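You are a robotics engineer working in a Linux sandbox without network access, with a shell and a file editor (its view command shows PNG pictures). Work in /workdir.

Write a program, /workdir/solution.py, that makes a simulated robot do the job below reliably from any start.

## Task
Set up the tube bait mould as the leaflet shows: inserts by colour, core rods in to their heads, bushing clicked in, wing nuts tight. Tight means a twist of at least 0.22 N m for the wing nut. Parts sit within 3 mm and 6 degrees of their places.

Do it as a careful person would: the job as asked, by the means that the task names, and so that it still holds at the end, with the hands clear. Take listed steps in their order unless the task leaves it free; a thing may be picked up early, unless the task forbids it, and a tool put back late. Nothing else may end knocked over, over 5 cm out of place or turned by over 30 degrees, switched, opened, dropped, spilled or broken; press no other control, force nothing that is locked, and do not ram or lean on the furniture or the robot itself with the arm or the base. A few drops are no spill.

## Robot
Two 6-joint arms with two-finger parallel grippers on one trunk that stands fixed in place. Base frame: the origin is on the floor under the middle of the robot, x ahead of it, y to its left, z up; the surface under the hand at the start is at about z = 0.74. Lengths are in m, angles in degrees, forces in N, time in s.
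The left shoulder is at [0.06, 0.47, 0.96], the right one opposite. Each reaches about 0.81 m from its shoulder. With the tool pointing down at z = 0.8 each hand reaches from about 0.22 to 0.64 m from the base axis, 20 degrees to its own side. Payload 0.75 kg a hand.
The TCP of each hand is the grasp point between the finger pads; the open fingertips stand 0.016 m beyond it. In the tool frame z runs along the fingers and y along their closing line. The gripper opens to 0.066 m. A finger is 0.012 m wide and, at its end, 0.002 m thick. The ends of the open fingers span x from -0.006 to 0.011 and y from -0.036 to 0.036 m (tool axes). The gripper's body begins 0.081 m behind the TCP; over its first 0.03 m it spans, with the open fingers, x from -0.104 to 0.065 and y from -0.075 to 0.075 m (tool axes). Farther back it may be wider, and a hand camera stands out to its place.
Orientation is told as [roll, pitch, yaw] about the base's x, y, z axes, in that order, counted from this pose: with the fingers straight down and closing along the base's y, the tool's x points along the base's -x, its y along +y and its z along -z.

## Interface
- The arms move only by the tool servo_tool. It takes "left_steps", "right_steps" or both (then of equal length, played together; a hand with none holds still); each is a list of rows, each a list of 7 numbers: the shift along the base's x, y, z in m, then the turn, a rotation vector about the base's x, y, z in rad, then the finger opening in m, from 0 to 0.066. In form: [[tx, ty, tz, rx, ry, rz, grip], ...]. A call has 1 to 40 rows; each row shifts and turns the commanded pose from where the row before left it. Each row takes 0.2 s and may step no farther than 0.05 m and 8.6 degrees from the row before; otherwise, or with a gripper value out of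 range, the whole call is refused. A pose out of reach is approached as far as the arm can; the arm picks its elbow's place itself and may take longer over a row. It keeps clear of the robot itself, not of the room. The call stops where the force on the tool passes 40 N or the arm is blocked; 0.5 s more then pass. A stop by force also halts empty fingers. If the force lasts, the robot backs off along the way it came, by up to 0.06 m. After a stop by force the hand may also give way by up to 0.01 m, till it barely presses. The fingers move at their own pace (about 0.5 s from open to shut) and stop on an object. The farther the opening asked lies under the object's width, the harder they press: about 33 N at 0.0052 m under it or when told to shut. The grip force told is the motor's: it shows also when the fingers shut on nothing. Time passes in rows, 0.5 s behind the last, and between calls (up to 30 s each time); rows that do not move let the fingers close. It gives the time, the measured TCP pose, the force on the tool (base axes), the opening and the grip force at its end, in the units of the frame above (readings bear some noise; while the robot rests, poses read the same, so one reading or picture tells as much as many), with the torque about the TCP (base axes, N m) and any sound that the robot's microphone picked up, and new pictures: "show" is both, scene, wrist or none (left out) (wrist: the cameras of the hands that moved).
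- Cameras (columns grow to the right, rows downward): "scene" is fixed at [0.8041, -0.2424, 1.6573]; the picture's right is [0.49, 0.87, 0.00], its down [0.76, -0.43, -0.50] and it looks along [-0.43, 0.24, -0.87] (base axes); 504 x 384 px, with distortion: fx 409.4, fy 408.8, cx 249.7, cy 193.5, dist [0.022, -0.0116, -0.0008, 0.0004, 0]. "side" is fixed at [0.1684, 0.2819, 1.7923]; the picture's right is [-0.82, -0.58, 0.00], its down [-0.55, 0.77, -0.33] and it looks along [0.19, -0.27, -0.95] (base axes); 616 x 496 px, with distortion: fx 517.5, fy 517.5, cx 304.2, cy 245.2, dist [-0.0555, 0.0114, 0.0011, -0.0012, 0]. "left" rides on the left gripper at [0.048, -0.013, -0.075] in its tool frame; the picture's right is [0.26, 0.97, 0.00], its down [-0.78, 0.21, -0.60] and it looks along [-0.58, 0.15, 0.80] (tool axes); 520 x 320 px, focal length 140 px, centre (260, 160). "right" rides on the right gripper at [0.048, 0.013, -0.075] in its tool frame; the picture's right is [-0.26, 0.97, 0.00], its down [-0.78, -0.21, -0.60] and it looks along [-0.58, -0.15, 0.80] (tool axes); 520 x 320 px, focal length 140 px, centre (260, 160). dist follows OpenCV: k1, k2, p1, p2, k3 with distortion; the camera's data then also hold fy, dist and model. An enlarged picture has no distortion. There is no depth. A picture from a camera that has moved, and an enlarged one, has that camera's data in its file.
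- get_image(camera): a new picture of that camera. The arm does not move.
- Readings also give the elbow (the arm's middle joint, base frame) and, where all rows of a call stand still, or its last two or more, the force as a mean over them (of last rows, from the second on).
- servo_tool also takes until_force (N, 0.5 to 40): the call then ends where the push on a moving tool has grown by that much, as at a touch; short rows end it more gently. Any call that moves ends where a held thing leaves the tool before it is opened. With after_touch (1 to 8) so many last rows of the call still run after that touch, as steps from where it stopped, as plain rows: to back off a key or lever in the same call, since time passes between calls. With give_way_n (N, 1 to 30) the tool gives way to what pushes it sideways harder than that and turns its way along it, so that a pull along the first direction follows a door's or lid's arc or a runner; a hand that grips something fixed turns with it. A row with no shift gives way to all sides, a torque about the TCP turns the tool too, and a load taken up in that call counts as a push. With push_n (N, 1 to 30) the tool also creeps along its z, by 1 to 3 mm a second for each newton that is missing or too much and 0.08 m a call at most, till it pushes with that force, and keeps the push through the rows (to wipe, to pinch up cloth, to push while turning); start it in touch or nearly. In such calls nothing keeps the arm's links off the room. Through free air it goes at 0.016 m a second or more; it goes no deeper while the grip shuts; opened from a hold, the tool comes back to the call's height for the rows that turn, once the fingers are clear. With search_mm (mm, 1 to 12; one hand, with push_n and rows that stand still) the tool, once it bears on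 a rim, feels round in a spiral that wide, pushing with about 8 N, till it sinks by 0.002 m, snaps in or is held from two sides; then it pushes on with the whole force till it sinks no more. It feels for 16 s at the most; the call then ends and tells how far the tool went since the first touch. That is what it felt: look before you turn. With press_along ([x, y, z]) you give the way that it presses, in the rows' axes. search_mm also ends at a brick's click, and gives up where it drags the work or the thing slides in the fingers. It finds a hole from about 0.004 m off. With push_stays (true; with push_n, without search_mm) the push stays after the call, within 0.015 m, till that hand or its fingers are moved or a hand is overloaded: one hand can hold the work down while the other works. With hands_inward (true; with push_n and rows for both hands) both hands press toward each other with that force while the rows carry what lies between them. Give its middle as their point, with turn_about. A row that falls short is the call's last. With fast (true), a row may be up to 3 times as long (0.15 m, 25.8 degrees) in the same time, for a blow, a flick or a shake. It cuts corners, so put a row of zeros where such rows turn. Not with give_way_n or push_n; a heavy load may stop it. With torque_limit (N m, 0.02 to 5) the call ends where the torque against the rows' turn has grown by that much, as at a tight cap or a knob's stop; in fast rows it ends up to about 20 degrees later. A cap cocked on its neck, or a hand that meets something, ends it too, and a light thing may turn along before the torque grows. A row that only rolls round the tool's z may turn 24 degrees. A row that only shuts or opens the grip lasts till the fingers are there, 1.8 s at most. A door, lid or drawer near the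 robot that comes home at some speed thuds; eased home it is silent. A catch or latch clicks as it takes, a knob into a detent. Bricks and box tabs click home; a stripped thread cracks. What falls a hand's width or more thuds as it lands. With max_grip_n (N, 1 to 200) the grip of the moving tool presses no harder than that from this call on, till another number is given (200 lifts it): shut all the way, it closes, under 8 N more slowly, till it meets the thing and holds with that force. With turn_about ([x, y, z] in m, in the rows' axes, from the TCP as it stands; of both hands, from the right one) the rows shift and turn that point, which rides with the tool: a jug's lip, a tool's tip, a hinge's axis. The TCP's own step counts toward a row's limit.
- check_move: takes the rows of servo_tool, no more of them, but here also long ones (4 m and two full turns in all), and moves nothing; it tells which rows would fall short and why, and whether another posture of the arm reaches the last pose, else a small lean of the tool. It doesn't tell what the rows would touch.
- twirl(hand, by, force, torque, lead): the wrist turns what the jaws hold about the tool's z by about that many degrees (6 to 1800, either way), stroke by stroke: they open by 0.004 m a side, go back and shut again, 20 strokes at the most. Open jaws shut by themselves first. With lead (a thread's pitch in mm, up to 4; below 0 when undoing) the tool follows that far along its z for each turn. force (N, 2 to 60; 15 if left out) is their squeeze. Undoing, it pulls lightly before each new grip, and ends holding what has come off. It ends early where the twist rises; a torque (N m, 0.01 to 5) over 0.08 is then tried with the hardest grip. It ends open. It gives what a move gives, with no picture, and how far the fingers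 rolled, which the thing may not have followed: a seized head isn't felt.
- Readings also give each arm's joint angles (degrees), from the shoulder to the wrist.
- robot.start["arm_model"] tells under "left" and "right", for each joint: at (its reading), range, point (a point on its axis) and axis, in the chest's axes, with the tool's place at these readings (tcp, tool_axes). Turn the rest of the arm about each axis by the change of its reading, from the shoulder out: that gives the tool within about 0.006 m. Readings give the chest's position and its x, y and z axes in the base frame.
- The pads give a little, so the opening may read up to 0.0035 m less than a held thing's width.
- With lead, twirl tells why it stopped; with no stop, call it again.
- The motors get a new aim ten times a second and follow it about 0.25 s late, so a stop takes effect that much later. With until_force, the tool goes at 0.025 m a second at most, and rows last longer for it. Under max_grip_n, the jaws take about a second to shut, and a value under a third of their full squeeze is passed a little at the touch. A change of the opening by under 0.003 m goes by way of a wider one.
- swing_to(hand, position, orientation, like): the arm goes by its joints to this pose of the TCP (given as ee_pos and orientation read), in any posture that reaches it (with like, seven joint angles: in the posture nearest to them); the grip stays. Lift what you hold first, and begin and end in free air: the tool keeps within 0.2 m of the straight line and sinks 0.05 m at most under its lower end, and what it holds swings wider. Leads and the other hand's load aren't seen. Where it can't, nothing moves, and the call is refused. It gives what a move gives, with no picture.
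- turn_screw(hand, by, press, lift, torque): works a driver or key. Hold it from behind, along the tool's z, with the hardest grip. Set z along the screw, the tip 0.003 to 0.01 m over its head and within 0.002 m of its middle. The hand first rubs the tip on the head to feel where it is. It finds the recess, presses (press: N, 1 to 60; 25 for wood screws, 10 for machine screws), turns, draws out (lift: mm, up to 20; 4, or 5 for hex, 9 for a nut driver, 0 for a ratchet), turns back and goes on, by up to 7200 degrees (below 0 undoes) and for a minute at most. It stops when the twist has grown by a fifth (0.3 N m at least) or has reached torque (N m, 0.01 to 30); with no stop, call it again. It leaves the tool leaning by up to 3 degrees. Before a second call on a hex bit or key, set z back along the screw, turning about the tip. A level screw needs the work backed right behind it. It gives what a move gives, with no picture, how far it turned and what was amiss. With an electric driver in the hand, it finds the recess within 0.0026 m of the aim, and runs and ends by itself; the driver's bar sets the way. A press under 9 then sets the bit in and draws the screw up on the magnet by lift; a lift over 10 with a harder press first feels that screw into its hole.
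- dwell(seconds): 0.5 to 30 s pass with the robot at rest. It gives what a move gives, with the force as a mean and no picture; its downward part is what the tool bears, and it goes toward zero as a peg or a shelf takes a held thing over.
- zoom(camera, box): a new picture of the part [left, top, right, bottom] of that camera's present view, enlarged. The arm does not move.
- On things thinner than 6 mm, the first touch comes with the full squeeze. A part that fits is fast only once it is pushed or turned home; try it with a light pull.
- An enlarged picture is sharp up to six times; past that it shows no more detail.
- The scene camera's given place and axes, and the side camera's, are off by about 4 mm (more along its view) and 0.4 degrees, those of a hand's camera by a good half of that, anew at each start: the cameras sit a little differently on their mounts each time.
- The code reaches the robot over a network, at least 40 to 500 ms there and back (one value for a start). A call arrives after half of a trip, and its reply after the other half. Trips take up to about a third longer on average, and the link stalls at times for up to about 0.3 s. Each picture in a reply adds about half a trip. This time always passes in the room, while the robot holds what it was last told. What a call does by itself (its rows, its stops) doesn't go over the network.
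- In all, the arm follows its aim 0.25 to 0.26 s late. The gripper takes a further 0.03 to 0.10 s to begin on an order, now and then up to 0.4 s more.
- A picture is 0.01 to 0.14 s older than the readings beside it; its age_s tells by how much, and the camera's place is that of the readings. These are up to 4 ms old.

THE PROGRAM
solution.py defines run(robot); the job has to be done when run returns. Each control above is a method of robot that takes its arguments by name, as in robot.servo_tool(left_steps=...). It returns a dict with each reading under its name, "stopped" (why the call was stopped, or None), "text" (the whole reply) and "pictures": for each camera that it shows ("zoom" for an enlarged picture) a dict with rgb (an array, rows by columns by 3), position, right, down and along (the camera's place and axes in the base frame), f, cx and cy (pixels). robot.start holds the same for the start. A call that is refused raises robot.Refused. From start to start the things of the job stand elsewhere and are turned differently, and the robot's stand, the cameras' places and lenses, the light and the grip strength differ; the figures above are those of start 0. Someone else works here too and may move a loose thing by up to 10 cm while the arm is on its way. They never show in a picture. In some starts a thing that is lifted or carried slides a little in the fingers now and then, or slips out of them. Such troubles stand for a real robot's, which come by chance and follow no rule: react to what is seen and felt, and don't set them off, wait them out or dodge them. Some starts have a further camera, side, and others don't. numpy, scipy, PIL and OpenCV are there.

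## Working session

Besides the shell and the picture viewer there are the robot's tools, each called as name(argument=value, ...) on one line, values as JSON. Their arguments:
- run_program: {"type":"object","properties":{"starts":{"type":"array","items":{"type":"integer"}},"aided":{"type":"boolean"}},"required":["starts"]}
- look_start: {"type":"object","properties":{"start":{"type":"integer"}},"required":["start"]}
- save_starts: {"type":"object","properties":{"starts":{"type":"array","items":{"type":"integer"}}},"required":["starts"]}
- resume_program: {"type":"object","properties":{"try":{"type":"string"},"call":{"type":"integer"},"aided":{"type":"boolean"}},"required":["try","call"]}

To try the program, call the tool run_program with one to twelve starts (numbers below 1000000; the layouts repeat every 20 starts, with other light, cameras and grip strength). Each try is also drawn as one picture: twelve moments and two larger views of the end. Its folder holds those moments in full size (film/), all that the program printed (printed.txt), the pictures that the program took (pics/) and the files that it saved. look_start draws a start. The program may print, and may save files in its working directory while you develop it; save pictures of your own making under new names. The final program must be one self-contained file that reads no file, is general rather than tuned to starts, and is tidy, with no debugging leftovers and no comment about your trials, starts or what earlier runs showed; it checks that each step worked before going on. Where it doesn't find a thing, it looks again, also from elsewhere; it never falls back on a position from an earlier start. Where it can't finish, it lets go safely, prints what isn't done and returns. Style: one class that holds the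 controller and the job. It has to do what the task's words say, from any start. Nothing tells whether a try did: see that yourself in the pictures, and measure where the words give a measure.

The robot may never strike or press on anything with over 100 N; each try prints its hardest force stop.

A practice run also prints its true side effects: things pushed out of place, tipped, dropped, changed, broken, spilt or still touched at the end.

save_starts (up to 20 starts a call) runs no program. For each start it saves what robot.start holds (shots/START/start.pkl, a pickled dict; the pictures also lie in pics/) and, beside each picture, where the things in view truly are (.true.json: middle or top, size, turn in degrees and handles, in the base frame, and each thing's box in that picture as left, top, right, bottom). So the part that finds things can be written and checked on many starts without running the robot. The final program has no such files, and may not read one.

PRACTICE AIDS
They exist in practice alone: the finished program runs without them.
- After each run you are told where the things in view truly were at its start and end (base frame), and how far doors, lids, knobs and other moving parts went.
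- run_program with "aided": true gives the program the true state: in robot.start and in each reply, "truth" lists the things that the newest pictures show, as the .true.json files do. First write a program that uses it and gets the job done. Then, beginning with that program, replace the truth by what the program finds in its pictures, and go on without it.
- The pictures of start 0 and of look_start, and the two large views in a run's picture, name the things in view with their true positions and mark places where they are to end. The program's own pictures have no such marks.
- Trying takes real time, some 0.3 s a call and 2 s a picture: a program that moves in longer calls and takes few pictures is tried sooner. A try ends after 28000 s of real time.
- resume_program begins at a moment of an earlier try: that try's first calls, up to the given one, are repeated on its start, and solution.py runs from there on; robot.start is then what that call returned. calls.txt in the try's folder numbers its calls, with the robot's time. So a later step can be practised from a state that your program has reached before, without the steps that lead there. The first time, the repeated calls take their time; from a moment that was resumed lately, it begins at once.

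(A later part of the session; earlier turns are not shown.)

```bash
cd /workdir; cat src/00_head.py src/10_shapes.py src/15_kinds.py src/20_image.py
```

```text
"""Sets up the tube bait mould: pins, inserts, core rods, lid, bushing, washers, wing nuts.

Every thing is located by fitting its edge model to camera pictures. The same fits calibrate
the arms against the mould, and a grasp planner chooses hands, leans and regrasps.
"""
from types import SimpleNamespace as Record

import cv2
import numpy as np
from numpy.lib.stride_tricks import sliding_window_view
from scipy.ndimage import maximum_filter1d
from scipy.spatial import ConvexHull
from scipy.spatial.transform import Rotation

MM = 0.001
DEG = np.pi / 180
X, Y, Z = np.eye(3)
HANDS = ("left", "right")
TOOL_DOWN = np.diag([-1.0, 1.0, -1.0])
FULL_OPEN = 0.066
FINGER_PLAY = 0.009
TABLE_LEVEL = 0.74
MAT_TINT = np.array([-0.1, 0.06])
SPANNER_POINT, SPANNER_OPENING, SPANNER_ROLL = np.array([0.001, 0, 0.015]), 0.023, 160 * DEG
NUT_TIGHT, TIGHT_TWIST = 0.0178, 0.4


# ---------------------------------------------------------------- rigid motions

def norm(v):
    return float(np.linalg.norm(v))


def unit(v):
    return v / (np.linalg.norm(v, axis=-1, keepdims=True) + 1e-12)


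def turn(vector):
    return cv2.Rodrigues(np.asarray(vector, float))[0]


def about(axis, angles):
    """Rotation matrices about the x (0), y (1) or z (2) axis."""
    i, j = (axis + 1) % 3, (axis + 2) % 3
    matrices = np.zeros(np.shape(angles) + (3, 3))
    matrices[..., axis, axis] = 1
    matrices[..., i, i] = matrices[..., j, j] = np.cos(angles)
    matrices[..., j, i], matrices[..., i, j] = np.sin(angles), -np.sin(angles)
    return matrices


def turn_vector(matrix):
    return Rotation.from_matrix(matrix).as_rotvec()


def frame(place=(0, 0, 0), axes=np.eye(3)):
    pose = np.zeros(np.broadcast_shapes(np.shape(place)[:-1], np.shape(axes)[:-2]) + (4, 4))
    pose[..., :3, :3], pose[..., :3, 3], pose[..., 3, 3] = axes, place, 1
    return pose


def inverse(pose):
    return np.linalg.inv(pose)


def carry(pose, points):
    return np.asarray(points) @ pose[:3, :3].T + pose[:3, 3]


def shifted(pose, shift):
    return frame(pose[..., :3, 3] + shift, pose[..., :3, :3])


def twisted(pose, twist, centre=None):
    """The pose shifted by twist[:3] and turned by twist[3:] about a centre (its own origin by default)."""
    centre = pose[:3, 3] if centre is None else centre
    spin = turn(twist[3:])
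    return frame(centre + spin @ (pose[:3, 3] - centre) + twist[:3], spin @ pose[:3, :3])


def difference(target, pose):
    return np.r_[target[:3, 3] - pose[:3, 3], turn_vector(target[:3, :3] @ pose[:3, :3].T)]


def swing(start, end):
    """The shortest rotation that takes one direction to another."""
    axis = np.cross(start, end)
    if norm(axis) < 1e-9:
        axis = np.cross(start, [0.36, 0.48, 0.8])
    return turn(unit(axis) * np.arctan2(norm(np.cross(start, end)), start @ end))


def angle(first, second):
    return float(np.arccos(np.clip(unit(first) @ unit(second), -1, 1)))


def heading(direction):
    return float(np.arctan2(direction[1], direction[0]))


def spread(*deviations):
    return np.diag(np.square(deviations))


def doubt(across, height, tilt, yaw):
    """The covariance of a pose, from deviations in mm and degrees."""
    return spread(across * MM, across * MM, height * MM, tilt * DEG, tilt * DEG, yaw * DEG)


def lattice(*axes):
    return np.stack(np.meshgrid(*axes, indexing="ij"), -1).reshape(-1, len(axes)).astype(float)


def cheapest(costs, complaint):
    """The index of the least cost; it is an error if all are infinite."""
    if not np.isfinite(np.min(costs, initial=np.inf)):
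        raise RuntimeError(complaint)
    return np.unravel_index(costs.argmin(), costs.shape)


def spins(count):
    return frame(axes=about(2, np.arange(count) * 2 * np.pi / count))


def tool_axes(yaw, lean=0.0):
    """Fingers down, turned by yaw, their tips leaning away from the hand's camera."""
    return about(2, yaw) @ TOOL_DOWN @ about(1, -np.asarray(lean))


# ---------------------------------------------------------------- shapes (given in mm, kept in m)

def line(start, end, step=1.0):
    """Edge samples: rows of a point and the edge's direction there."""
    start, end = np.array(start, float), np.array(end, float)
    count = max(1, int(norm(end - start) / step))
    points = start + np.outer((np.arange(count) + 0.5) / count, end - start)
    return np.hstack([points * MM, np.tile(unit(end - start), (count, 1))])


def chain(corners, step=1.0):
    return np.vstack([line(a, b, step) for a, b in zip(corners, corners[1:])])


def ring(centre, radius, step=1.5, u=X, v=Y):
    count = max(8, int(2 * np.pi * radius / step))
    a = (np.arange(count) + 0.5)[:, None] * 2 * np.pi / count
    points = np.array(centre) + radius * (np.cos(a) * u + np.sin(a) * v)
    return np.hstack([points * MM, np.cos(a) * v - np.sin(a) * u])


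def block_edges(xs, ys, zs, step):
    return np.vstack([line((xs[0], y, z), (xs[1], y, z), step) for y in ys for z in zs]
                     + [line((x, ys[0], z), (x, ys[1], z), step) for x in xs for z in zs]
                     + [line((x, y, zs[0]), (x, y, zs[1]), step) for x in xs for y in ys])


def drum(profile, at=(0, 0)):
    """Corners of a convex turned body from (radius, height) pairs."""
    a = np.arange(12) * np.pi / 6
    return np.vstack([np.c_[at[0] + r * np.cos(a), at[1] + r * np.sin(a), np.full(12, z)] for r, z in profile])


def skin(corners, step):
    """Points all over the surface of a convex body."""
    points = []
    for a, b, c in corners[ConvexHull(corners).simplices]:
        count = int(max(norm(b - a), norm(c - a), norm(c - b)) / step * 2) + 1
        i, j = np.triu_indices(count + 1)
        points.append(a + np.outer(i / count, b - a) + np.outer(1 - j / count, c - a))
    points = np.vstack(points)
    cells = np.unique(np.round(points / step), axis=0, return_index=True)[1]
    return np.vstack([corners, points[cells]])


def shape(bodies, edges=(), flanks=()):
    """A rigid model: convex bodies, fixed edges, and round flanks (x, y, radius, low, high) seen as outlines."""
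    faces = [np.unique(ConvexHull(body * MM).equations.round(7), axis=0) for body in bodies]
    most = max(len(f) for f in faces)
    corners = np.vstack(bodies) * MM
    middle = (corners.min(0) + corners.max(0)) / 2
    return Record(planes=np.array([np.resize(f, (most, 4)) for f in faces]), corners=corners, middle=middle,
                  radius=np.linalg.norm(corners - middle, axis=1).max(), flanks=flanks, templates={},
                  edges=np.vstack(edges) if len(edges) else np.zeros((0, 6)), bodies=[body * MM for body in bodies])


def hidden(model, points, eye, margin, grazing=0.0):
    """Which points the model, grown by the margin, hides from the eye (all in the model's frame).

    A point that is seen along a face, at an angle under grazing, counts as hidden too.
    """
    normals = model.planes[..., :3]
    near = points @ normals.transpose(0, 2, 1) + model.planes[:, None, :, 3] - margin
    slope = (normals @ eye + model.planes[..., 3] - margin - grazing * norm(eye - model.middle))[:, None] - near
    cut = -near / np.where(np.abs(slope) < 1e-9, 1e-9, slope)
    enter = np.where(slope <= -1e-9, cut, 0).max(2)
    leave = np.where(slope > -1e-9, cut, 1).min(2)
    return (np.maximum(enter, 0) < np.minimum(leave, 1)).any(0)


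def inside(model, points, margin):
    return (points @ model.planes[..., :3].transpose(0, 2, 1) + model.planes[:, None, :, 3] < margin).all(2).any(0)


def seen_edges(model, eye):
    """The model's edge samples and outlines that it does not itself hide from the eye."""
    edges = [model.edges[~hidden(model, model.edges[:, :3], eye, -0.15 * MM, 10 * DEG)]]
    for x, y, radius, low, high in model.flanks:
        towards = eye[:2] / MM - (x, y)
        if norm(towards) > radius * 1.2:
            for side in (-1, 1):
                a = heading(towards) + side * np.arccos(radius / norm(towards))
                u, v = x + radius * np.cos(a), y + radius * np.sin(a)
                outline = line((u, v, low), (u, v, high), max(1.0, (high - low) / 30))
                edges.append(outline[~hidden(model, outline[:, :3], eye, -0.15 * MM)])
    return np.vstack(edges)


POCKET_X, POCKET_DEPTH, POCKET_PITCH = -27.0, 10.0, 28.0
PIN_HOLES = ((-35.0, -85.0), (35.0, 85.0))
STUDS = ((0.0, -85.0), (0.0, 85.0))
SPRUE, KNOB = (34.0, 0.0), (-3.0, 0.0)
MOULD_HEIGHT, LID_HEIGHT, STUD_HEIGHT, MAT_HEIGHT = 26.0, 12.5, 25.0, 11.0


def mould_shape():
    """The lower half, from the middle of its top face."""
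    bodies = [lattice((-50, 50), (-100, 100), (-MOULD_HEIGHT, -POCKET_DEPTH)),
              lattice((-13.7, 50), (-100, 100), (-POCKET_DEPTH - 1, 0)),
              lattice((-50, -40.3), (-100, 100), (-POCKET_DEPTH - 1, 0))]
    walls = [(-100, -66.3), (66.3, 100)] + [(y - 3.7, y + 3.7) for y in (-42, -14, 14, 42)]
    bodies += [lattice((-41, -13), ys, (-POCKET_DEPTH - 1, 0)) for ys in walls]
    bodies += [drum([(4, 0), (4, STUD_HEIGHT - 2.5), (3, STUD_HEIGHT)], at) for at in STUDS]
    edges = [chain([(-50, -62, 0), (-50, -100, 0), (50, -100, 0), (50, 100, 0), (-50, 100, 0), (-50, 62, 0)], 3)]
    edges += [line((-50, y - 9, 0), (-50, y + 9, 0), 3) for y in (-42, -14, 14, 42)]
    edges += [line((x, y, -20), (x, y, 0), 3) for x in (-50, 50) for y in (-100, 100)]
    edges += [ring((-50, k * POCKET_PITCH, -17), 3.8, 2, Y, Z) for k in range(-2, 3)]
    edges += [ring((*at, STUD_HEIGHT), 3) for at in STUDS]
    edges += [ring((*at, 0), 6.1, 2) for at in PIN_HOLES] + [line((35.3, -58, 0), (35.3, 58, 0), 6)]
    for y in np.arange(-2, 3) * POCKET_PITCH:
        edges.append(ring((POCKET_X, y, -POCKET_DEPTH), 6.9, 2.5))
        for s in (-1, 1):
            edges += [chain([(-40.2, y + 5 * s, 0), (-40.2, y + 10.2 * s, 0), (-13.8, y + 10.2 * s, 0),
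                             (-13.8, y + 6 * s, 0)], 3.5),
                      line((-12, y + 5.2 * s, 0), (18, y + 5.2 * s, 0), 6),
                      line((-49, y + 3.7 * s, 0), (-41, y + 3.7 * s, 0), 3.9)]
    return shape(bodies, edges, [(*at, 4, 2, STUD_HEIGHT - 3) for at in STUDS])


def lid_shape():
    """From the middle of its underside."""
    top, knob = LID_HEIGHT, ((13.7, 23.2), (13.8, 38.8), (10.6, 41.6))
    edges = [block_edges((-50.1, 50.1), (-100.1, 100.1), (0, top), 3), ring((*SPRUE, top), 8.1)]
    edges += [ring((*at, top), 6.0) for at in PIN_HOLES] + [ring((*at, top), 4.5) for at in STUDS]
    edges += [ring((*KNOB, z), r, 2.5) for r, z in knob]
    bodies = [lattice((-50, 50), (-100, 100), (0, top)), drum([(7, top), (7, 24)], KNOB), drum(knob, KNOB)]
    return shape(bodies, edges, [(*KNOB, 13.8, 24, 38)])


def pin_shape():
    profile = ((4.5, -15), (5.97, -13.4), (5.97, 13.4), (4.5, 15))
    return shape([drum(profile)], [ring((0, 0, z), r, 1.2) for r, z in profile], [(0, 0, 5.95, -13, 13)])


def insert_shape():
    """From its middle, the groove along x and open upwards."""
    bodies = [lattice((-12.8, 12.8), (-9.7, 9.7), (-7.7, -2.6))]
    groove = [(4 * np.cos(a), 1.5 - 4 * np.sin(a)) for a in np.linspace(0, np.pi, 7)]
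    edges = []
    for s in (-1, 1):
        bodies.append(lattice((-12.8, 12.8), (4.9 * s, 9.8 * s), (-6, 7.5)))
        rail = [(-12.87, 4.9), (12.87, 4.9), (12.87, 9.86), (-12.87, 9.86), (-12.87, 4.9)]
        edges += [chain([(x, y * s, 7.55) for x, y in rail], 1.2),
                  chain([(12.87 * s, *corner) for corner in [(4, 6), *groove, (-4, 6)]], 1.2),
                  line((-12, 9.7 * s, -7.7), (12, 9.7 * s, -7.7), 1.2),
                  line((12.9 * s, -9, -7.7), (12.9 * s, 9, -7.7), 1.2)]
        edges += [line((x, 9.78 * s, -6.5), (x, 9.78 * s, 7), 1.2) for x in (-12.82, 12.82)]
    return shape(bodies, edges)


def rod_shape():
    """From the underside of its head, z towards the tip."""
    head = ((6.5, -18), (7.1, -17.4), (7.1, -0.3))
    edges = [ring((0, 0, z), r) for r, z in (*head, (2.1, 67.6))]
    bodies = [drum(head), drum([(3.5, -0.3), (3.5, 63), (1.5, 69)])]
    return shape(bodies, edges, [(0, 0, 7.15, -17, -1), (0, 0, 3.55, 1, 63)])


def bushing_shape():
    """From the underside of its collar."""
    rims = ((12.2, 12), (8.5, 12), (7.4, 11.9), (12.3, 2.4), (12.4, 0), (7.4, -11))
    bodies = [drum([(12.4, 0), (12.5, 11.5), (12.2, 12)]), drum([(7.4, -11), (8, -10), (8, 0)])]
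    return shape(bodies, [ring((0, 0, z), r) for r, z in rims], [(0, 0, 12.4, 0, 11.5), (0, 0, 8, -10, 0)])


def washer_shape():
    edges = [ring((0, 0, z * side), r) for r, z in ((11.93, 2.1), (5.15, 2.5)) for side in (-1, 1)]
    return shape([drum([(11.4, -2.5), (11.9, -2.1), (11.9, 2.1), (11.4, 2.5)])], edges)


def nut_shape():
    """From the middle of its underside, the wings along x."""
    wing = [(8.1, 2.6), (13.5, 3.8), (20.3, 11.4), (20.6, 13.9), (19.9, 19.6), (17.4, 21.4), (13.8, 21.4), (7.5, 11.7)]
    hub = ((8.45, 0), (8.45, 9.25), (7, 10.9))
    bodies = [drum(hub)] + [np.array([(x * s, y, z) for x, z in wing for y in (-1.95, 1.95)]) for s in (-1, 1)]
    edges = [ring((0, 0, z), r, 1.2) for r, z in (*hub, (4.65, 10.9))]
    edges += [chain([(x * s, y, z) for x, z in wing]) for s in (-1, 1) for y in (-1.95, 1.95)]
    return shape(bodies, edges, [(0, 0, 8.45, 0, 9.25)])


def finger_shape(side):
    """One finger in the tool's frame, its tip in the plane y = 0."""
    tip = ((-2, 8, 0, 16.5), (-2, 8, 1.7, 16.5))
    middle = ((-16, 17.5, 4.4, -30), (-14, 19, 22, -30))
    root = ((-18, 22, 5, -46), (-23, 33, 24, -42), (-22, 32, 27, -55), (-15, 25, 0, -80), (-15, 25, 28, -80))
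    bodies = [np.array([(x, y * side, z) for *xs, y, z in rows for x in xs], float)
              for rows in (tip + middle, middle + root)]
    return shape(bodies)


def palm_shape():
    """The rest of the hand in the tool's frame: rail, cameras and wrist."""
    return shape([lattice((-25, 28), (-75, 75), (-115, -78)), lattice((36, 65), (-26, 26), (-104, -79)),
                  lattice((-104, -25), (-26, 26), (-140, -81)), lattice((-35, 35), (-35, 35), (-235, -110))])


def hand_points(step):
    """Points on the hand in the tool's frame, each with the side to which it moves as the fingers open."""
    pad = lattice((-6, 0, 6), (0, 2), (10, 15.5)) * MM
    finger = np.vstack([pad] + [skin(body, step * k) for k, body in enumerate(finger_shape(1).bodies, 1)])
    palm = np.vstack([skin(body + 4 * MM * np.sign(body - body.mean(0)), 4 * step) for body in palm_shape().bodies])
    return np.vstack([np.c_[finger * (1, side, 1), np.full(len(finger), side)] for side in (-1, 1)]
                     + [np.c_[palm, np.zeros(len(palm))]])


# ---------------------------------------------------------------- kinds of parts

def grips(point, width, depth=13, cost=0.0, yaws=(0,), leans=range(0, 360, 10)):
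    """Ways to pinch a part at a point (mm): tool poses in its frame, its width there, and what each way costs."""
    axes = tool_axes(np.array(yaws)[:, None] * DEG, np.array(leans) * DEG).reshape(-1, 3, 3)
    return Record(poses=frame((np.array(point) - axes @ (1, 0, depth)) * MM, axes),
                  widths=np.full(len(axes), width * MM), costs=np.full(len(axes), cost))
< truncated lines 342-414 >
... Z], halves,
                [grips((0, 0, 6), 16.9, 12), grips((0, 0, 15), 41, 12, 3, [90])], course=[(0, 0), (0, -22), (0, -45)],
                fits=round_, grey=False)]
    return {kind.name: kind for kind in kinds}


def leaflet(kinds):
    """The leaflet's steps in their order, each with its seat in the mould's frame."""
    rows = [k * POCKET_PITCH for k in range(2, -3, -1)]
    seats = ([("guide pin", (*at, 1)) for at in PIN_HOLES] + [("insert", (POCKET_X, y, -2)) for y in rows]
             + [("core rod", (-50, y, 0)) for y in rows] + [("lid", (0, 0, 0)), ("bushing", (*SPRUE, LID_HEIGHT))]
             + [("washer", (*at, LID_HEIGHT + 2.5)) for at in STUDS] + [("wing nut", (*at, STUD_HEIGHT)) for at in STUDS])
    return [Record(kind=kinds[name], seat=frame(np.array(place) * MM, about(1, np.pi / 2 * (name == "core rod"))),
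                   tints=[], thing=None, presses=0, done=False) for name, place in seats]


def levelled(kind, pose):
    """The pose set exactly on the nearest of the part's resting sides, if it nearly is on one."""
    ups = (kind.ups @ (pose @ kind.symmetries)[:, :3, :3].swapaxes(1, 2)).reshape(-1, 3)
    up = ups[ups[:, 2].argmax()]
    if angle(up, Z) > 6 * DEG:
        return pose
    return twisted(pose, np.r_[0, 0, 0, turn_vector(swing(up, Z))], carry(pose, kind.shape.middle))


def middle_of(thing):
    return carry(thing.pose, thing.kind.shape.middle)


def best_apart(things, distance):
    """The things by falling score, without those that have a better one of their kind that near."""
    kept = {}
    for thing in sorted(things, key=lambda thing: -thing.score):
        middle, others = middle_of(thing)[:2], kept.setdefault(thing.kind.name, [])
        if all(norm(middle - place) > distance for place, _ in others):
            others.append((middle, thing))
    return sorted((thing for others in kept.values() for _, thing in others), key=lambda thing: -thing.score)


CELL = 0.08
CORNERS = lattice((-0.5, 0.5), (-0.5, 0.5), [0])
GROUND = np.stack(np.meshgrid(np.arange(0.2, 0.75, 0.004), np.arange(-0.55, 0.65, 0.004), indexing="ij"), -1)


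# ---------------------------------------------------------------- edges in pictures

def make_shot(picture, cast=0.0):
    """A picture with its camera. Its tint is the colour as two numbers, free of brightness and the camera's cast."""
    axes = Rotation.from_matrix(np.array([picture[k] for k in ("right", "down", "along")]).T).as_matrix()
    rgb = np.ascontiguousarray(picture["rgb"])
    image = cv2.GaussianBlur(rgb.astype(np.float32), (0, 0), 0.7) + 30
    tint = np.log(image) @ np.float32([[0.82, 0], [-0.41, 0.71], [-0.41, -0.71]]) - np.float32(cast)
    return Record(rgb=rgb, image=image, tint=tint, size=np.array(rgb.shape[1::-1]), covers=[], maps={},
                  f=picture["f"], centre=np.array([picture["cx"], picture["cy"]]), pose=frame(picture["position"], axes))


def pixels(shot, points):
    local = carry(inverse(shot.pose), points)
    return local[..., :2] / np.maximum(local[..., 2:], 1e-3) * shot.f + shot.centre


def sample(image, uv):
    grid = (uv - 0.5).astype(np.float32).reshape(len(uv), -1, 2)
    values = cv2.remap(image, grid, None, cv2.INTER_LINEAR, borderMode=cv2.BORDER_REPLICATE)
    return values.reshape(*uv.shape[:-1], -1)


def in_view(shot, points):
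    """Which points are inside the picture and not behind one of the shot's covers."""
    uv, eye = pixels(shot, points), shot.pose[:3, 3]
    seen = (uv > 3).all(1) & (uv < shot.size - 3).all(1) & ((points - eye) @ shot.pose[:3, 2] > 0.02)
    for model, pose, margin in shot.covers:
        way, middle = points - eye, carry(pose, model.middle) - eye
        along = np.clip(way @ middle / (way * way).sum(1), 0, 1)
        near = seen & (np.linalg.norm(middle - along[:, None] * way, axis=1) < model.radius + margin)
        if near.any():
            back = inverse(pose)
            seen[near] = ~hidden(model, carry(back, points[near]), carry(back, eye), margin)
    return seen


def visible_edges(shot, model, pose, covered=True):
    """The model's edge samples that the shot should show, in the model's frame."""
    edges = seen_edges(model, carry(inverse(pose), shot.pose[:3, 3]))
    return edges[in_view(shot, carry(pose, edges[:, :3]))] if covered else edges


def project_edges(shot, edges, poses):
    """Camera-frame points, pixels and picture normals of edge samples, for one or many poses."""
    relative = inverse(shot.pose) @ poses
    axes = relative[..., :3, :3].swapaxes(-1, -2)
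    points, directions = edges[..., :3] @ axes + relative[..., None, :3, 3], edges[..., 3:] @ axes
    depth = np.maximum(points[..., 2:], 1e-3)
    along = unit(directions[..., :2] - points[..., :2] * directions[..., 2:] / depth)
    return points, points[..., :2] / depth * shot.f + shot.centre, along[..., ::-1] * (-1, 1)


def tints(shot, points):
    return sample(shot.tint, pixels(shot, points))


def edge_candidates(shot, uv, normals, reach):
    """Offsets along each normal at which the picture has an edge, and how distinct each is (0 to 1)."""
    steps, sideways = np.arange(-reach - 2, reach + 3.0), normals[:, ::-1] * (1, -1)
    grid = (uv[:, None, None] + steps[None, :, None, None] * normals[:, None, None]
            + np.array([-1.5, 0, 1.5])[None, None, :, None] * sideways[:, None, None])
    profile = sample(shot.image, grid).mean(2)
    slope = np.linalg.norm(profile[:, 2:] - profile[:, :-2], axis=2) / 2
    before, here, after = slope[:, :-2], slope[:, 1:-1], slope[:, 2:]
    contrast = np.where((here >= before) & (here > after), here, 0) / profile[:, 2:-2].mean(2)
    fraction = np.clip(0.5 * (before - after) / np.minimum(before - 2 * here + after, -1e-9), -0.5, 0.5)
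    rows, best = np.arange(len(uv))[:, None], np.argsort(-contrast, 1)[:, :4]
    contrast = contrast[rows, best] ** 2
    return steps[2:-2][best] + fraction[rows, best], contrast / (contrast + 0.04 ** 2)


def edge_maps(shot, step):
    """For eight directions and every step pixels, how near an edge of that direction is (0 to 255)."""
    if not shot.maps:
        logarithm = np.log(shot.image)
        gx, gy = (cv2.Sobel(logarithm, -1, *order, scale=1 / 8) for order in ((1, 0), (0, 1)))
        xx, yy, xy = (gx * gx).sum(2), (gy * gy).sum(2), (gx * gy).sum(2)
        strength, direction = (xx + yy) / (xx + yy + 0.05 ** 2), 0.5 * np.arctan2(2 * xy, xx - yy)
        shot.maps[0] = [(255 * strength * np.exp(-8 * np.sin(direction - k * np.pi / 8) ** 2)).astype(np.uint8)
                        for k in range(8)]
    if step not in shot.maps:
        disc = cv2.getStructuringElement(cv2.MORPH_ELLIPSE, (2 * step + 1,) * 2)
        maps = np.array([cv2.GaussianBlur(cv2.dilate(layer, disc), (0, 0), step * 0.7)[step // 2::step, step // 2::step]
                         for layer in shot.maps[0]])
        shot.maps[step] = np.maximum(maps - 0.5 * np.roll(maps, 4, 0), 0).astype(np.uint8)
    return shot.maps[step]


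def template(model, direction):
    """A fixed number of the edge samples that show from about this direction."""
    if direction not in model.templates:
        edges = seen_edges(model, model.middle + 0.2 * unit(np.array(direction)))
        count = 64 if model.radius < 0.06 else 160
        model.templates[direction] = edges[np.linspace(0, len(edges) - 1, count).astype(int)]
    return model.templates[direction]


def sweep(shots, model, poses, offsets, slack):
    """How well the model's edges lie on those of the shots, for each pose and each shift of it (0 to 1)."""
    centre, scores = carry(poses[0], model.middle), np.zeros((len(poses), len(offsets)), np.float32)
    for shot in shots:
        eyes = unit((inverse(poses) @ shot.pose[:, 3])[:, :3] - model.middle)
        edges = np.array([template(model, tuple(eye)) for eye in np.round(eyes * 5).astype(int).tolist()])
        _, uv, normals = project_edges(shot, edges, poses)
        layer = np.round(np.arctan2(normals[..., 1], normals[..., 0]) / np.pi * 8).astype(int) % 8
        step = max(1, round(slack * shot.f / norm(centre - shot.pose[:3, 3])))
        shifts = np.round((pixels(shot, centre + offsets) - pixels(shot, centre)) / step).clip(-90, 90).astype(int)
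        low, size = shifts.min(0), np.ptp(shifts, axis=0) + 1
        maps = np.pad(edge_maps(shot, step), ((0, 0), (size[1],) * 2, (size[0],) * 2))
        windows = sliding_window_view(maps, size[::-1], (1, 2))
        u, v = np.moveaxis(np.clip(uv // step + low + size, 0, np.array(windows.shape[2:0:-1]) - 1).astype(int), -1, 0)
        for k in range(0, len(poses), 50):
            sums = windows[layer[k:k + 50], v[k:k + 50], u[k:k + 50]].sum(1, dtype=np.uint16)
            scores[k:k + 50] += sums[:, shifts[:, 1] - low[1], shifts[:, 0] - low[0]] / (255 * edges.shape[1])
    return scores / len(shots)


def guesses(shots, model, poses, offsets, slack, count, apart=0.0, least=None):
    """The best few poses of a sweep: differently turned, or at least so far apart."""
    scores, best = sweep(shots, model, poses, offsets, slack), []
    least = 0.8 * scores.max() if least is None else least
    for _ in range(count):
        pose, offset = np.unravel_index(scores.argmax(), scores.shape)
        if scores[pose, offset] <= least:
            break
        best.append(shifted(poses[pose], offsets[offset]))
        if apart:
            scores[:, np.linalg.norm(offsets - offsets[offset], axis=1) < apart] = 0
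        else:
            scores[(poses[:, :3, :3] * poses[pose, :3, :3]).sum((1, 2)) > 1 + 2 * np.cos(20 * DEG)] = 0
    return best


def fit(shots, model, prior, covariance, start=None, centre=None, coarse=4.0, fine=0.7):
    """Fits the model's pose to the edges in the shots, held to a prior pose with that covariance of its twist.

    Edges are sought first coarse and at last fine pixels away. The score is the share of them that was found.
    """
    centre = prior[:3, 3] if centre is None else centre
    stiffness = np.linalg.inv(covariance + 1e-12 * np.eye(6))
    twist = np.zeros(6)
    if start is not None:
        twist[3:] = turn_vector(start[:3, :3] @ prior[:3, :3].T)
        twist[:3] = start[:3, 3] - twisted(prior, twist, centre)[:3, 3]
    result = Record(pose=prior, twist=np.zeros(6), score=0.0, count=0, information=np.zeros((6, 6)))
    edges = None
    widths = [*np.geomspace(max(coarse, fine), fine, int(3 * np.log(max(coarse / fine, 1))) + 2), fine]
    for stage, width in enumerate(widths):
        pose, rows = twisted(prior, twist, centre), []
        if stage % 3 == 0:
            edges = [visible_edges(shot, model, pose) for shot in shots]
        for shot, seen in zip(shots, edges):
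            if len(seen):
                points, uv, normals = project_edges(shot, seen, pose)
                pull = np.c_[normals, -(normals * points[:, :2]).sum(1) / points[:, 2]] * shot.f / points[:, 2:]
                pull = pull @ shot.pose[:3, :3].T
                lever = np.cross(carry(pose, seen[:, :3]) - centre - twist[:3], pull)
                noise = np.hypot(0.9, 0.35 * MM * shot.f / points[:, 2])
                rows.append((np.hstack([pull, lever]), noise, *edge_candidates(shot, uv, normals, int(2.5 * width + 2))))
        if sum(len(row[0]) for row in rows) < 12:
            return result
        jacobian, noise, offsets, weights = (np.concatenate(column) for column in zip(*rows))
        step = np.zeros(6)
        for _ in range(4):
            share = weights * np.exp(-0.5 * ((offsets - (jacobian @ step)[:, None]) / width) ** 2)
            share /= share.sum(1)[:, None] + 0.15
            weight = 1 / (noise ** 2 + width ** 2)
            information = jacobian.T @ (jacobian * (share.sum(1) * weight)[:, None])
            step = np.linalg.solve(information + stiffness,
                                   jacobian.T @ ((share * offsets).sum(1) * weight) - stiffness @ twist)
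        twist = np.r_[twist[:3] + step[:3], turn_vector(turn(step[3:]) @ turn(twist[3:]))]
    return Record(pose=twisted(prior, twist, centre), twist=twist, score=float(share.sum() / max(len(share), 45)),
                  count=len(share), information=information)


def scale_of(shot, pose):
    """Pixels for each metre at that pose."""
    return shot.f / norm(pose[:3, 3] - shot.pose[:3, 3])


def unless_beaten(expected, others):
    """The expected fit, unless another one is clearly better."""
    return max([expected] + [found for found in others if found.score > expected.score + 0.1],
               key=lambda found: found.score)


def match(shot, model, prior, covariance, centre=None):
    """A fit that also starts from the best places of a sweep, if the covariance lets the model be far off."""
    middle = carry(prior, model.middle)
    across, yaw = (3 * np.sqrt(v) for v in (max(covariance[0, 0], covariance[1, 1]), covariance[5, 5]))
    slack = max(0.8 * MM, (across + min(yaw, 0.3) * model.radius) / 14)
    coarse = max(4.0, 1.2 * slack * scale_of(shot, prior))
    best = fit([shot], model, prior, covariance, prior, centre, coarse)
    if across * scale_of(shot, prior) > 10:
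        steps, turns = (np.arange(-int(n), int(n) + 1) for n in (across / slack, yaw * model.radius / slack / 1.5))
        poses = np.array([twisted(prior, np.r_[0, 0, 0, k * 1.5 * slack / model.radius * Z], middle) for k in turns])
        starts = guesses([shot], model, poses, lattice(steps, steps, [0]) * slack, slack, 2, 3 * slack)
        best = unless_beaten(best, [fit([shot], model, prior, covariance, start, centre, coarse) for start in starts])
    return best


def agree(shots, model, prior, covariance):
    """A fit to several shots that may disagree a little; each shot scores it after a small fit of its own."""
    scale = scale_of(shots[0], prior)
    found = fit(shots, model, prior, covariance, centre=carry(prior, model.middle),
                coarse=min(14.0, (1.5 * MM + 0.03 * model.radius) * scale), fine=max(1.0, 0.4 * MM * scale))
    singles = [fit([shot], model, found.pose, doubt(0.6, 0.6, 0.6, 0.6)) for shot in shots]
    found.score = float(np.mean([single.score for single in singles]))
    return found


def tint_of(shot, model, pose):
    """The colour of a small part."""
    points = model.middle + 0.75 * (seen_edges(model, carry(inverse(pose), shot.pose[:3, 3]))[:, :3] - model.middle)
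    return np.median(tints(shot, carry(pose, points)), 0)


def openness(shot, model, pose):
    """The share of a band round a small part's outline that shows mat, or one plain colour."""
    outline = pixels(shot, carry(pose, model.corners))[:, None] + 4 * MM * scale_of(shot, pose) * spins(12)[:, :2, 0]
    outline = cv2.convexHull(outline.reshape(-1, 2).astype(np.int32))
    band = shot.tint[cv2.polylines(np.zeros(shot.size[::-1], np.uint8), [outline], True, 1, 3) > 0]
    if not len(band):
        return 0.0
    return np.mean(np.linalg.norm(band[:, None] - [MAT_TINT, np.median(band, 0)], axis=2).min(1) < 0.1)
```

```bash
cd /workdir; sed -n 1,85p src/15_kinds.py; cat src/30_arm.py src/40_motion.py
```

```text
# ---------------------------------------------------------------- kinds of parts

def grips(point, width, depth=13, cost=0.0, yaws=(0,), leans=range(0, 360, 10)):
    """Ways to pinch a part at a point (mm): tool poses in its frame, its width there, and what each way costs."""
    axes = tool_axes(np.array(yaws)[:, None] * DEG, np.array(leans) * DEG).reshape(-1, 3, 3)
    return Record(poses=frame((np.array(point) - axes @ (1, 0, depth)) * MM, axes),
                  widths=np.full(len(axes), width * MM), costs=np.full(len(axes), cost))


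def presses(top, opening):
    """Ways to set the fingertips' lower corners on the top of a part."""
    leans = np.arange(-40, 41, 10)
    axes = tool_axes(0, leans * DEG)
    corners = np.c_[1 + 6 * np.sign(leans), 0 * leans, np.full(len(leans), 16)]
    return Record(poses=frame((top * Z - np.einsum("nab,nb->na", axes, corners)) * MM, axes),
                  widths=np.full(len(axes), opening * MM))


def resting(model, ups, count):
    """Poses of a model on a floor through the origin, with each of the directions up and turned count ways."""
    axes = (spins(count)[None, :, :3, :3] @ np.array([swing(unit(up), Z) for up in ups])[:, None]).reshape(-1, 3, 3)
    return frame(np.c_[-(axes @ model.middle)[:, :2], -(axes[:, 2] @ model.corners.T).min(1)], axes)


def distinct(poses, symmetries, apart):
    """Leaves out the poses that look like an earlier one to within an angle."""
    flat, kept = poses[:, :3, :3].reshape(-1, 9), np.ones(len(poses), bool)
    for k, pose in enumerate(poses):
        if kept[k]:
            alike = (pose @ symmetries)[:, :3, :3].reshape(-1, 9) @ flat[k + 1:].T
            kept[k + 1:] &= alike.max(0) < 1 + 2 * np.cos(apart)
    return poses[kept]


def kind_of(name, model, ups, symmetries, holds=(), entry=0, course=((0, 0),), **more):
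    """What is known of a kind of part.

    ups: the directions that point up when it rests, the usual one first. entry: the height above its seat (mm)
    at which it meets the rim. course: the places that it passes in the fingers, each as a shift along (mm)
    and a turn about (degrees) its own z from the seat.
    """
    dense = np.vstack([symmetries, symmetries @ spins(48)[1]]) if len(symmetries) > 2 else symmetries
    kind = Record(name=name, shape=model, ups=unit(np.array(ups)), symmetries=symmetries, fits=symmetries,
                  rests=[distinct(resting(model, [up], 48), dense, 2 * DEG) for up in ups], entry=entry * MM,
                  course=[frame(shift * MM * Z, about(2, yaw * DEG)) for shift, yaw in course],
                  points=np.vstack([skin(body, max(0.005, model.radius / 8)) for body in model.bodies]),
                  slack=max(MM, 0.05 * model.radius), large=model.radius > 0.06, weight=0.0, proof=0.6,
                  inward=-Z, presses=None, grey=True)
    all_ups = lattice(*[range(-3, 4)] * 3)
    kind.tumbles = distinct(resting(model, [Z] if kind.large else all_ups[np.abs(all_ups).max(1) == 3], 30),
                            symmetries, 9 * DEG)
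    kind.core = model.middle + 0.6 * (kind.points - model.middle)
    if holds:
        kind.grips = Record(**{key: np.concatenate([vars(way)[key] for way in holds]) for key in vars(holds[0])})
    vars(kind).update(more)
    return kind


def part_kinds():
    round_, halves = spins(24), spins(2)
    either_end = np.vstack([round_, round_ @ frame(axes=about(0, np.pi))])
    kinds = [
        kind_of("mould", mould_shape(), [Z], spins(1)),
        kind_of("guide pin", pin_shape(), [Z, X], either_end,
                [grips((0, 0, 9), 12, 12, leans=range(0, 360, 5)), grips((0, 0, 3), 12, 13, 0.5), grips((0, 0, 5), 12, 15.5, 1.5)],
                entry=14, course=[(6, 0)], presses=presses(15, 0)),
        kind_of("insert", insert_shape(), [Z, Y, -Z, X], halves,
                [grips((0, 0, 4.5), 19.7), grips((0, 0, 0), 19.7, 13, 0.5), grips((0, 0, -1), 25.7, 12, 1, [90])],
                entry=9.7, course=[(5, 0)], presses=presses(7.5, 12), grey=False),
        kind_of("core rod", rod_shape(), [X - 0.055 * Z, X], round_,
                [grips((0, 0, -10), 14.3), grips((0, 0, -10), 14.3, 14.5, 0.7)], entry=4, course=[(-4, 0), (0, 0)],
                inward=X, presses=grips((0, 0, -25), 0, leans=(60, 75, 90, 105, 120))),
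        kind_of("lid", lid_shape(), [Z], spins(1),
                [grips((*KNOB, 31), 27.6, 8, 0, range(0, 360, 15), range(-30, 36, 5))], entry=25, weight=6.5),
        kind_of("bushing", bushing_shape(), [Z, -Z, X], round_,
                [grips((0, 0, 8), 25, 12), grips((0, 0, 5), 25, 12, 0.5)], entry=11, course=[(4, 0)],
                presses=presses(12, 19), grey=False),
        kind_of("washer", washer_shape(), [Z], either_end,
                [grips((0, 0, 0), 23.9), grips((0, 0, 1), 23.9, 15, 1.5)], entry=12.5, course=[(7, 0)]),
        kind_of("wing nut", nut_shape(), [Z, Y, Y - 0.53 * Z], halves,
                [grips((0, 0, 6), 16.9, 12), grips((0, 0, 15), 41, 12, 3, [90])], course=[(0, 0), (0, -22), (0, -45)],
                fits=round_, grey=False)]
    return {kind.name: kind for kind in kinds}

# ---------------------------------------------------------------- arms

JOINT_AXES = (2, 1, 1, 2, 1, 2)
JOINT_LIMITS = {"left": np.array([[-110, -70, 23, -150, 13, -168], [4, 66, 165, 150, 120, 168]]) * DEG,
                "right": np.array([[-4, -70, 23, -150, 13, -168], [110, 66, 165, 150, 120, 168]]) * DEG}
SHOULDER_STRENGTH = 15.0
DEAD_BAND = np.array([0.12, 0.82, 0.35, 0.15, 0.2, 0.15]) * DEG
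TREMOR = np.array([0.08, 0.14, 0.15, 0.17, 0.2, 0.2]) * DEG


def read_tool(reply, hand):
    axes = Rotation.from_euler("xyz", reply[f"{hand}_orientation"], degrees=True).as_matrix()
    return frame(reply[f"{hand}_ee_pos"], axes @ TOOL_DOWN)


def make_arm(start, hand):
    """An arm as a chain that stands upright when all its joints are at zero."""
    model = start["arm_model"][hand]
    points, axes = np.array(model["point"]), np.array(model["axis"])
    shoulder, elbow, wrist = points[[1, 3, 5]]
    upper = turn(-axes[0] * model["at"][0] * DEG) @ turn(-axes[1] * model["at"][1] * DEG) @ (elbow - shoulder)
    links = np.array([0 * Z, upper * (1, 0, 1), norm(wrist - elbow) * Z, 0 * Z, 0 * Z, norm(model["tcp"] - wrist) * Z])
    view = make_shot(start["pictures"][hand])
    arm = Record(name=hand, shoulder=shoulder + start["chest position"], links=links, view=view,
                 camera=inverse(read_tool(start, hand)) @ view.pose, grip=FULL_OPEN, width=FULL_OPEN, load=None,
                 slot=slice(15 * HANDS.index(hand), 15 * HANDS.index(hand) + 15), direction=np.zeros(6),
                 weight=0.0, fix=frame(), astray=True, parked=False, cast=np.zeros(2))
    arm.q = solve(arm, read_tool(start, hand))
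    arm.aim = arm.q
    arm.lead = np.c_[np.zeros(6), DEAD_BAND, np.array([0, -1.6, -1.2, 0, 0, 0]) * DEG, np.full(6, -0.3 * DEG)]
    arm.lead_doubt = np.array([spread(0.3 * DEG, 0.3 * band, DEG, 0.3 * DEG) for band in DEAD_BAND])
    return arm


def forward(arm, q):
    """The tool's pose, and each joint's place and axis, for one or many sets of joint angles."""
    axes, place, places, directions = np.eye(3), np.broadcast_to(arm.shoulder, q[..., :3].shape), [], []
    for k, axis in enumerate(JOINT_AXES):
        axes = axes @ about(axis, q[..., k])
        places.append(place)
        directions.append(axes[..., axis])
        place = place + axes @ arm.links[k]
    return frame(place, axes), np.stack(places, -2), np.stack(directions, -2)


def solve(arm, poses):
    """Joint angles with the elbow up; out of reach the elbow comes out straight."""
    x, y, z = np.moveaxis(poses[..., :3, 3] - arm.links[5, 2] * poses[..., :3, 2] - arm.shoulder, -1, 0)
    upper, fore, crank = norm(arm.links[1]), norm(arm.links[2]), np.arctan2(arm.links[1, 0], arm.links[1, 2])
    bend = np.arccos(np.clip((x * x + y * y + z * z - upper ** 2 - fore ** 2) / (2 * upper * fore), -1, 1))
    slope = np.arctan2(np.hypot(x, y), z) - np.arctan2(fore * np.sin(bend), upper + fore * np.cos(bend))
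    waist = np.arctan2(y, x)
    rest = about(1, -slope - bend) @ about(2, -waist) @ poses[..., :3, :3]
    return np.stack([waist, slope - crank, bend + crank, np.arctan2(rest[..., 1, 2], rest[..., 0, 2]),
                     np.arccos(np.clip(rest[..., 2, 2], -1, 1)), np.arctan2(rest[..., 2, 1], -rest[..., 2, 0])], -1)


def strain(arm, q):
    """How awkward postures are: it grows near the joints' limits and is infinite past them.

    The waist is kept from turning outwards, where a wall may stand.
    """
    low, high = JOINT_LIMITS[arm.name]
    room = np.minimum(q - low, high - q) / (np.array([6, 10, 35, 70, 25, 25]) * DEG)
    return np.where((room < 0).any(-1), np.inf, np.clip(1 - room, 0, 1) ** 2 @ (1, 1, 2.5, 1, 1, 1))


def overloaded(arm, q):
    """Whether the shoulder, bearing elbow, wrist and tool, can only hold or lower in these postures."""
    tool, places, _ = forward(arm, q)
    points = np.stack([places[..., 2, :], places[..., 5, :], tool[..., :3, 3]], -2)
    return np.linalg.norm((points - arm.shoulder)[..., :2], axis=-1) @ (10.8, 11.6, 4.7 + arm.weight) > SHOULDER_STRENGTH


def within_strength(arm, before, q):
    """The next posture; where the shoulder cannot lift, the tool keeps a little lower, and then farther out."""
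    if q[1] >= before[1] or not overloaded(arm, before):
        return q
    more = np.arange(0, 0.15, 0.5 * MM)[:, None]
    shifts = (more - 5 * MM).clip(0) * about(2, q[0])[:, 0] - more.clip(0, 5 * MM) * Z
    options = solve(arm, shifted(forward(arm, q)[0], shifts))
    able = options[options[:, 1] >= before[1]]
    return able[0] if len(able) else before


def lead_terms(arm, q, direction):
    """What the motors' aim must lead each joint by: a constant, its friction, the arm's weight and the load's."""
    tool, places, axes = forward(arm, q)
    weight = (tool[:3, 3] + places[5]) / 2
    return np.c_[np.ones(6), direction, np.cross(axes, weight - places) @ -Z,
                 np.cross(axes, tool[:3, 3] - places) @ -Z * arm.weight]


def learn_lead(arm, moved):
    """A Kalman step for each joint that has just slid freely, or that stuck although it should have."""
    terms = lead_terms(arm, arm.q, arm.direction)
    surprise = arm.aim - arm.q - (arm.lead * terms).sum(1)
    telling = (np.abs(arm.direction) == 1) & ((moved * arm.direction > 0.1 * DEG) | (surprise * arm.direction > 0))
    arm.lead_doubt[:, 0, 0] += (0.25 * TREMOR) ** 2 + (0.003 * np.minimum(np.abs(moved).max(), 1)) ** 2
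    shared = np.einsum("jab,jb->ja", arm.lead_doubt, terms)
    gain = shared * (telling / ((shared * terms).sum(1) + TREMOR ** 2))[:, None]
    arm.lead += gain * surprise[:, None]
    arm.lead_doubt -= gain[:, :, None] * shared[:, None]


def above(pose, height):
    """A tool pose raised square to the fingers' closing line, so that they clear what lies between them."""
    return shifted(pose, height * unit(Z - pose[:3, 1] * pose[2, 1]))


def blend(start, end, step=0.012, turn_step=4 * DEG):
    """Poses along the straight way from one pose to another, slowing towards the end."""
    twist = difference(end, start)
    count = int(1.5 * max(norm(twist[:3]) / step, norm(twist[3:]) / turn_step)) + 1
    return np.array([twisted(start, twist * share) for share in np.sin(np.arange(1, count + 1) / count * np.pi / 2)])



class MouldSetter:
    """The controller of both arms, and the job."""

    def __init__(self, robot):
        self.robot, self.reply, self.sounds = robot, robot.start, ""
        self.arms = [make_arm(robot.start, hand) for hand in HANDS]
        self.errors, self.doubt = np.zeros(34), np.zeros((34, 34))
        self.fingers = [finger_shape(side) for side in (-1, 1)]
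        self.hand, self.rough_hand = hand_points(4 * MM), hand_points(12 * MM)
        self.kinds = part_kinds()
        self.steps = leaflet(self.kinds)
        self.mould, self.landmark, self.things = None, self.kinds["mould"], []
        self.mat_level, self.mat = TABLE_LEVEL + MAT_HEIGHT * MM, None
        self.bare = np.zeros(GROUND.shape[:2], np.uint8)
        self.sighted, self.mishaps, self.mould_misses = [], 0, 0
        self.random = np.random.default_rng(0)

    # ------------------------------------------------------------ where the hands truly are

    def tool(self, arm, q=None):
        errors = self.errors[arm.slot]
        return arm.fix @ shifted(forward(arm, (arm.q if q is None else q) + errors[:6])[0], errors[12:])

    def joints(self, arm, poses):
        errors = self.errors[arm.slot]
        return solve(arm, shifted(inverse(arm.fix) @ poses, -errors[12:])) - errors[:6]

    def mount(self, arm):
        return twisted(arm.camera, self.errors[arm.slot][6:12])

    def forget(self, arm):
        """Starts the estimate of an arm's errors anew: joint offsets, the camera's mount, the shoulder's place."""
        self.errors[arm.slot] = self.doubt[arm.slot] = self.doubt[:, arm.slot] = 0
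        self.doubt[arm.slot, arm.slot] = spread(*[DEG] * 3, *[3 * DEG] * 3, *[2.5 * MM] * 3, *[0.25 * DEG] * 3,
                                                *[3 * MM] * 3)
        arm.fix = frame()

    # ------------------------------------------------------------ moving

    def listen(self, reply):
        self.sounds += "".join(row for row in reply["text"].splitlines() if row.startswith("heard"))
        return reply

    def take(self, reply):
        self.reply = self.listen(reply)
        for arm in self.arms:
            arm.q, arm.width = solve(arm, read_tool(reply, arm.name)), reply[f"{arm.name}_width"]
            if arm.load:
                arm.load.pose = self.tool(arm) @ arm.load.held

    def drive(self, arm, path, free=True, **options):
        """Follows joint angles row by row, with the aim leading by friction and sag. Gives why it stopped."""
        start = before = arm.q
        aims = [arm.aim]
        for q in path:
            q = within_strength(arm, before, q)
            arm.direction = np.clip(arm.direction + (q - before) / (0.04 * DEG), -1, 1)
            aims.append(q + (arm.lead * lead_terms(arm, q, arm.direction)).sum(1))
            before = q
        poses = forward(arm, np.array(aims))[0]
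        rows = []
        for last, pose in zip(poses, poses[1:]):
            step = difference(pose, last)
            count = int(max(norm(step[:3]) / 0.049, norm(step[3:]) / (8.5 * DEG))) + 1
            rows += [[*map(float, step / count), float(arm.grip)]] * count
        arm.aim, arm.parked = aims[-1], False
        for first in range(0, len(rows), 40):
            self.take(self.robot.servo_tool(**{f"{arm.name}_steps": rows[first:first + 40]}, **options))
            if self.reply["stopped"] or "out of reach" in self.reply["text"]:
                self.relax(arm)
                arm.astray = True
                return self.reply["stopped"] or "out of reach"
        if free and not arm.astray:
            learn_lead(arm, arm.q - start)
        return None

    def relax(self, arm):
        """Notes the aim at which each joint is in the middle of its friction."""
        arm.direction = np.zeros(6)
        arm.aim = arm.q + (arm.lead * lead_terms(arm, arm.q, arm.direction)).sum(1)

    def renew_aim(self, arm):
        """In free air: gives the commanded pose a known value again, as is needed after a stop."""
        self.relax(arm)
        pose = forward(arm, arm.aim)[0]
        angles = Rotation.from_matrix(pose[:3, :3] @ TOOL_DOWN).as_euler("xyz", degrees=True)
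        self.take(self.robot.swing_to(hand=arm.name, position=pose[:3, 3].tolist(), orientation=angles.tolist()))
        arm.astray = False

    def follow(self, arm, poses, free=True):
        """Drives through tool poses; a stop or a lost part is an error."""
        stopped = self.drive(arm, self.joints(arm, poses), free)
        if arm.load and arm.width < 2 * MM:
            raise RuntimeError(f"the {self.lose(arm).kind.name} left the fingers")
        if stopped:
            raise RuntimeError(f"the {arm.name} arm stopped: {stopped}")

    def glide(self, arm, pose, step=0.012, free=True):
        self.follow(arm, blend(self.tool(arm), pose, step), free)

    def settle(self, arm, pose, tolerance, tries=3):
        """Glides to a pose, and again while the soft joints leave the tool off it. Gives what is left."""
        for _ in range(tries):
            self.glide(arm, pose, 0.008)
            miss = difference(pose, self.tool(arm))[:3]
            if norm(miss * (1, 1, 0.4)) < tolerance:
                break
        return norm(miss)

    def set_grip(self, arm, width):
        """Moves the fingers while the arm stays put."""
        before = arm.aim
        self.relax(arm)
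        step = difference(forward(arm, arm.aim)[0], forward(arm, before)[0])
        rows = [[*map(float, step / 2), arm.grip]] * 2 + [[0.0] * 6 + [float(np.clip(width, 0, FULL_OPEN))]]
        arm.grip = rows[-1][-1]
        self.take(self.robot.servo_tool(**{f"{arm.name}_steps": rows}))

    def unload(self, arm):
        thing, arm.load, arm.weight = arm.load, None, 0.0
        thing.sure = False
        return thing

    def lose(self, arm):
        """Notes that the load has fallen to whatever lies below."""
        thing = self.unload(arm)
        middle = middle_of(thing)
        ground = self.mould.pose[2, 3] if self.near_mould(middle) else self.mat_level
        thing.pose = shifted(thing.pose, min(0, ground + 0.008 - middle[2]) * Z)
        return thing

    def withdraw(self, arm, height=0.035):
        self.glide(arm, above(self.tool(arm), height), 0.01, free=False)

    def travel(self, arm, pose, opening=None):
        """Goes to a pose by the joints, raised wherever the hand or its load would come near something."""
        for other in self.arms:
            if other is not arm and not other.parked:
                self.park(other)
        if opening is not None:
            arm.grip = float(opening)
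        self.fly(arm, pose)

    def park(self, arm):
        self.fly(arm, frame((0.3, arm.shoulder[1], 1.0), tool_axes(0)))
        arm.parked = True

    def headroom(self, arm, poses=None):
        """The height of the hand and its load above all that stands near them, now or at some tool poses."""
        relief = self.relief(0.02, arm.load, lowest=self.mat_level + 0.03)
        return self.gaps(self.tool(arm)[None] if poses is None else poses, max(arm.width, arm.grip), [relief],
                         self.hand_and_load(arm))[0]

    def fly(self, arm, pose):
        arm.fix = frame()
        if arm.astray:
            lift = 0.01 - self.headroom(arm)[0]
            if lift > 0.003:
                self.glide(arm, shifted(self.tool(arm), min(lift, 0.08) * Z), free=False)
            self.renew_aim(arm)
        start, change = self.tool(arm), self.joints(arm, pose) - arm.q
        marks = self.tool(arm, arm.q + np.linspace(0, 1, 11)[:, None] * change)
        length = np.abs([difference(b, a) for a, b in zip(marks, marks[1:])]).sum(0)
        count = int(1.5 * max(norm(length[:3]) / 0.04, norm(length[3:]) / (8 * DEG))) + 3
        way = self.tool(arm, arm.q + (1 - np.cos(np.linspace(0, np.pi, count)))[:, None] / 2 * change)
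        needed = way[:, 2, 3] + 0.01 - self.headroom(arm, way)
        way[:, 2, 3] = np.maximum(way[:, 2, 3], np.minimum(maximum_filter1d(needed, 5), way[:, 2, 3] + 0.1))
        self.follow(arm, np.vstack([blend(start, way[0], 0.02), way[1:-1], blend(way[-1], pose, 0.015)]))
```

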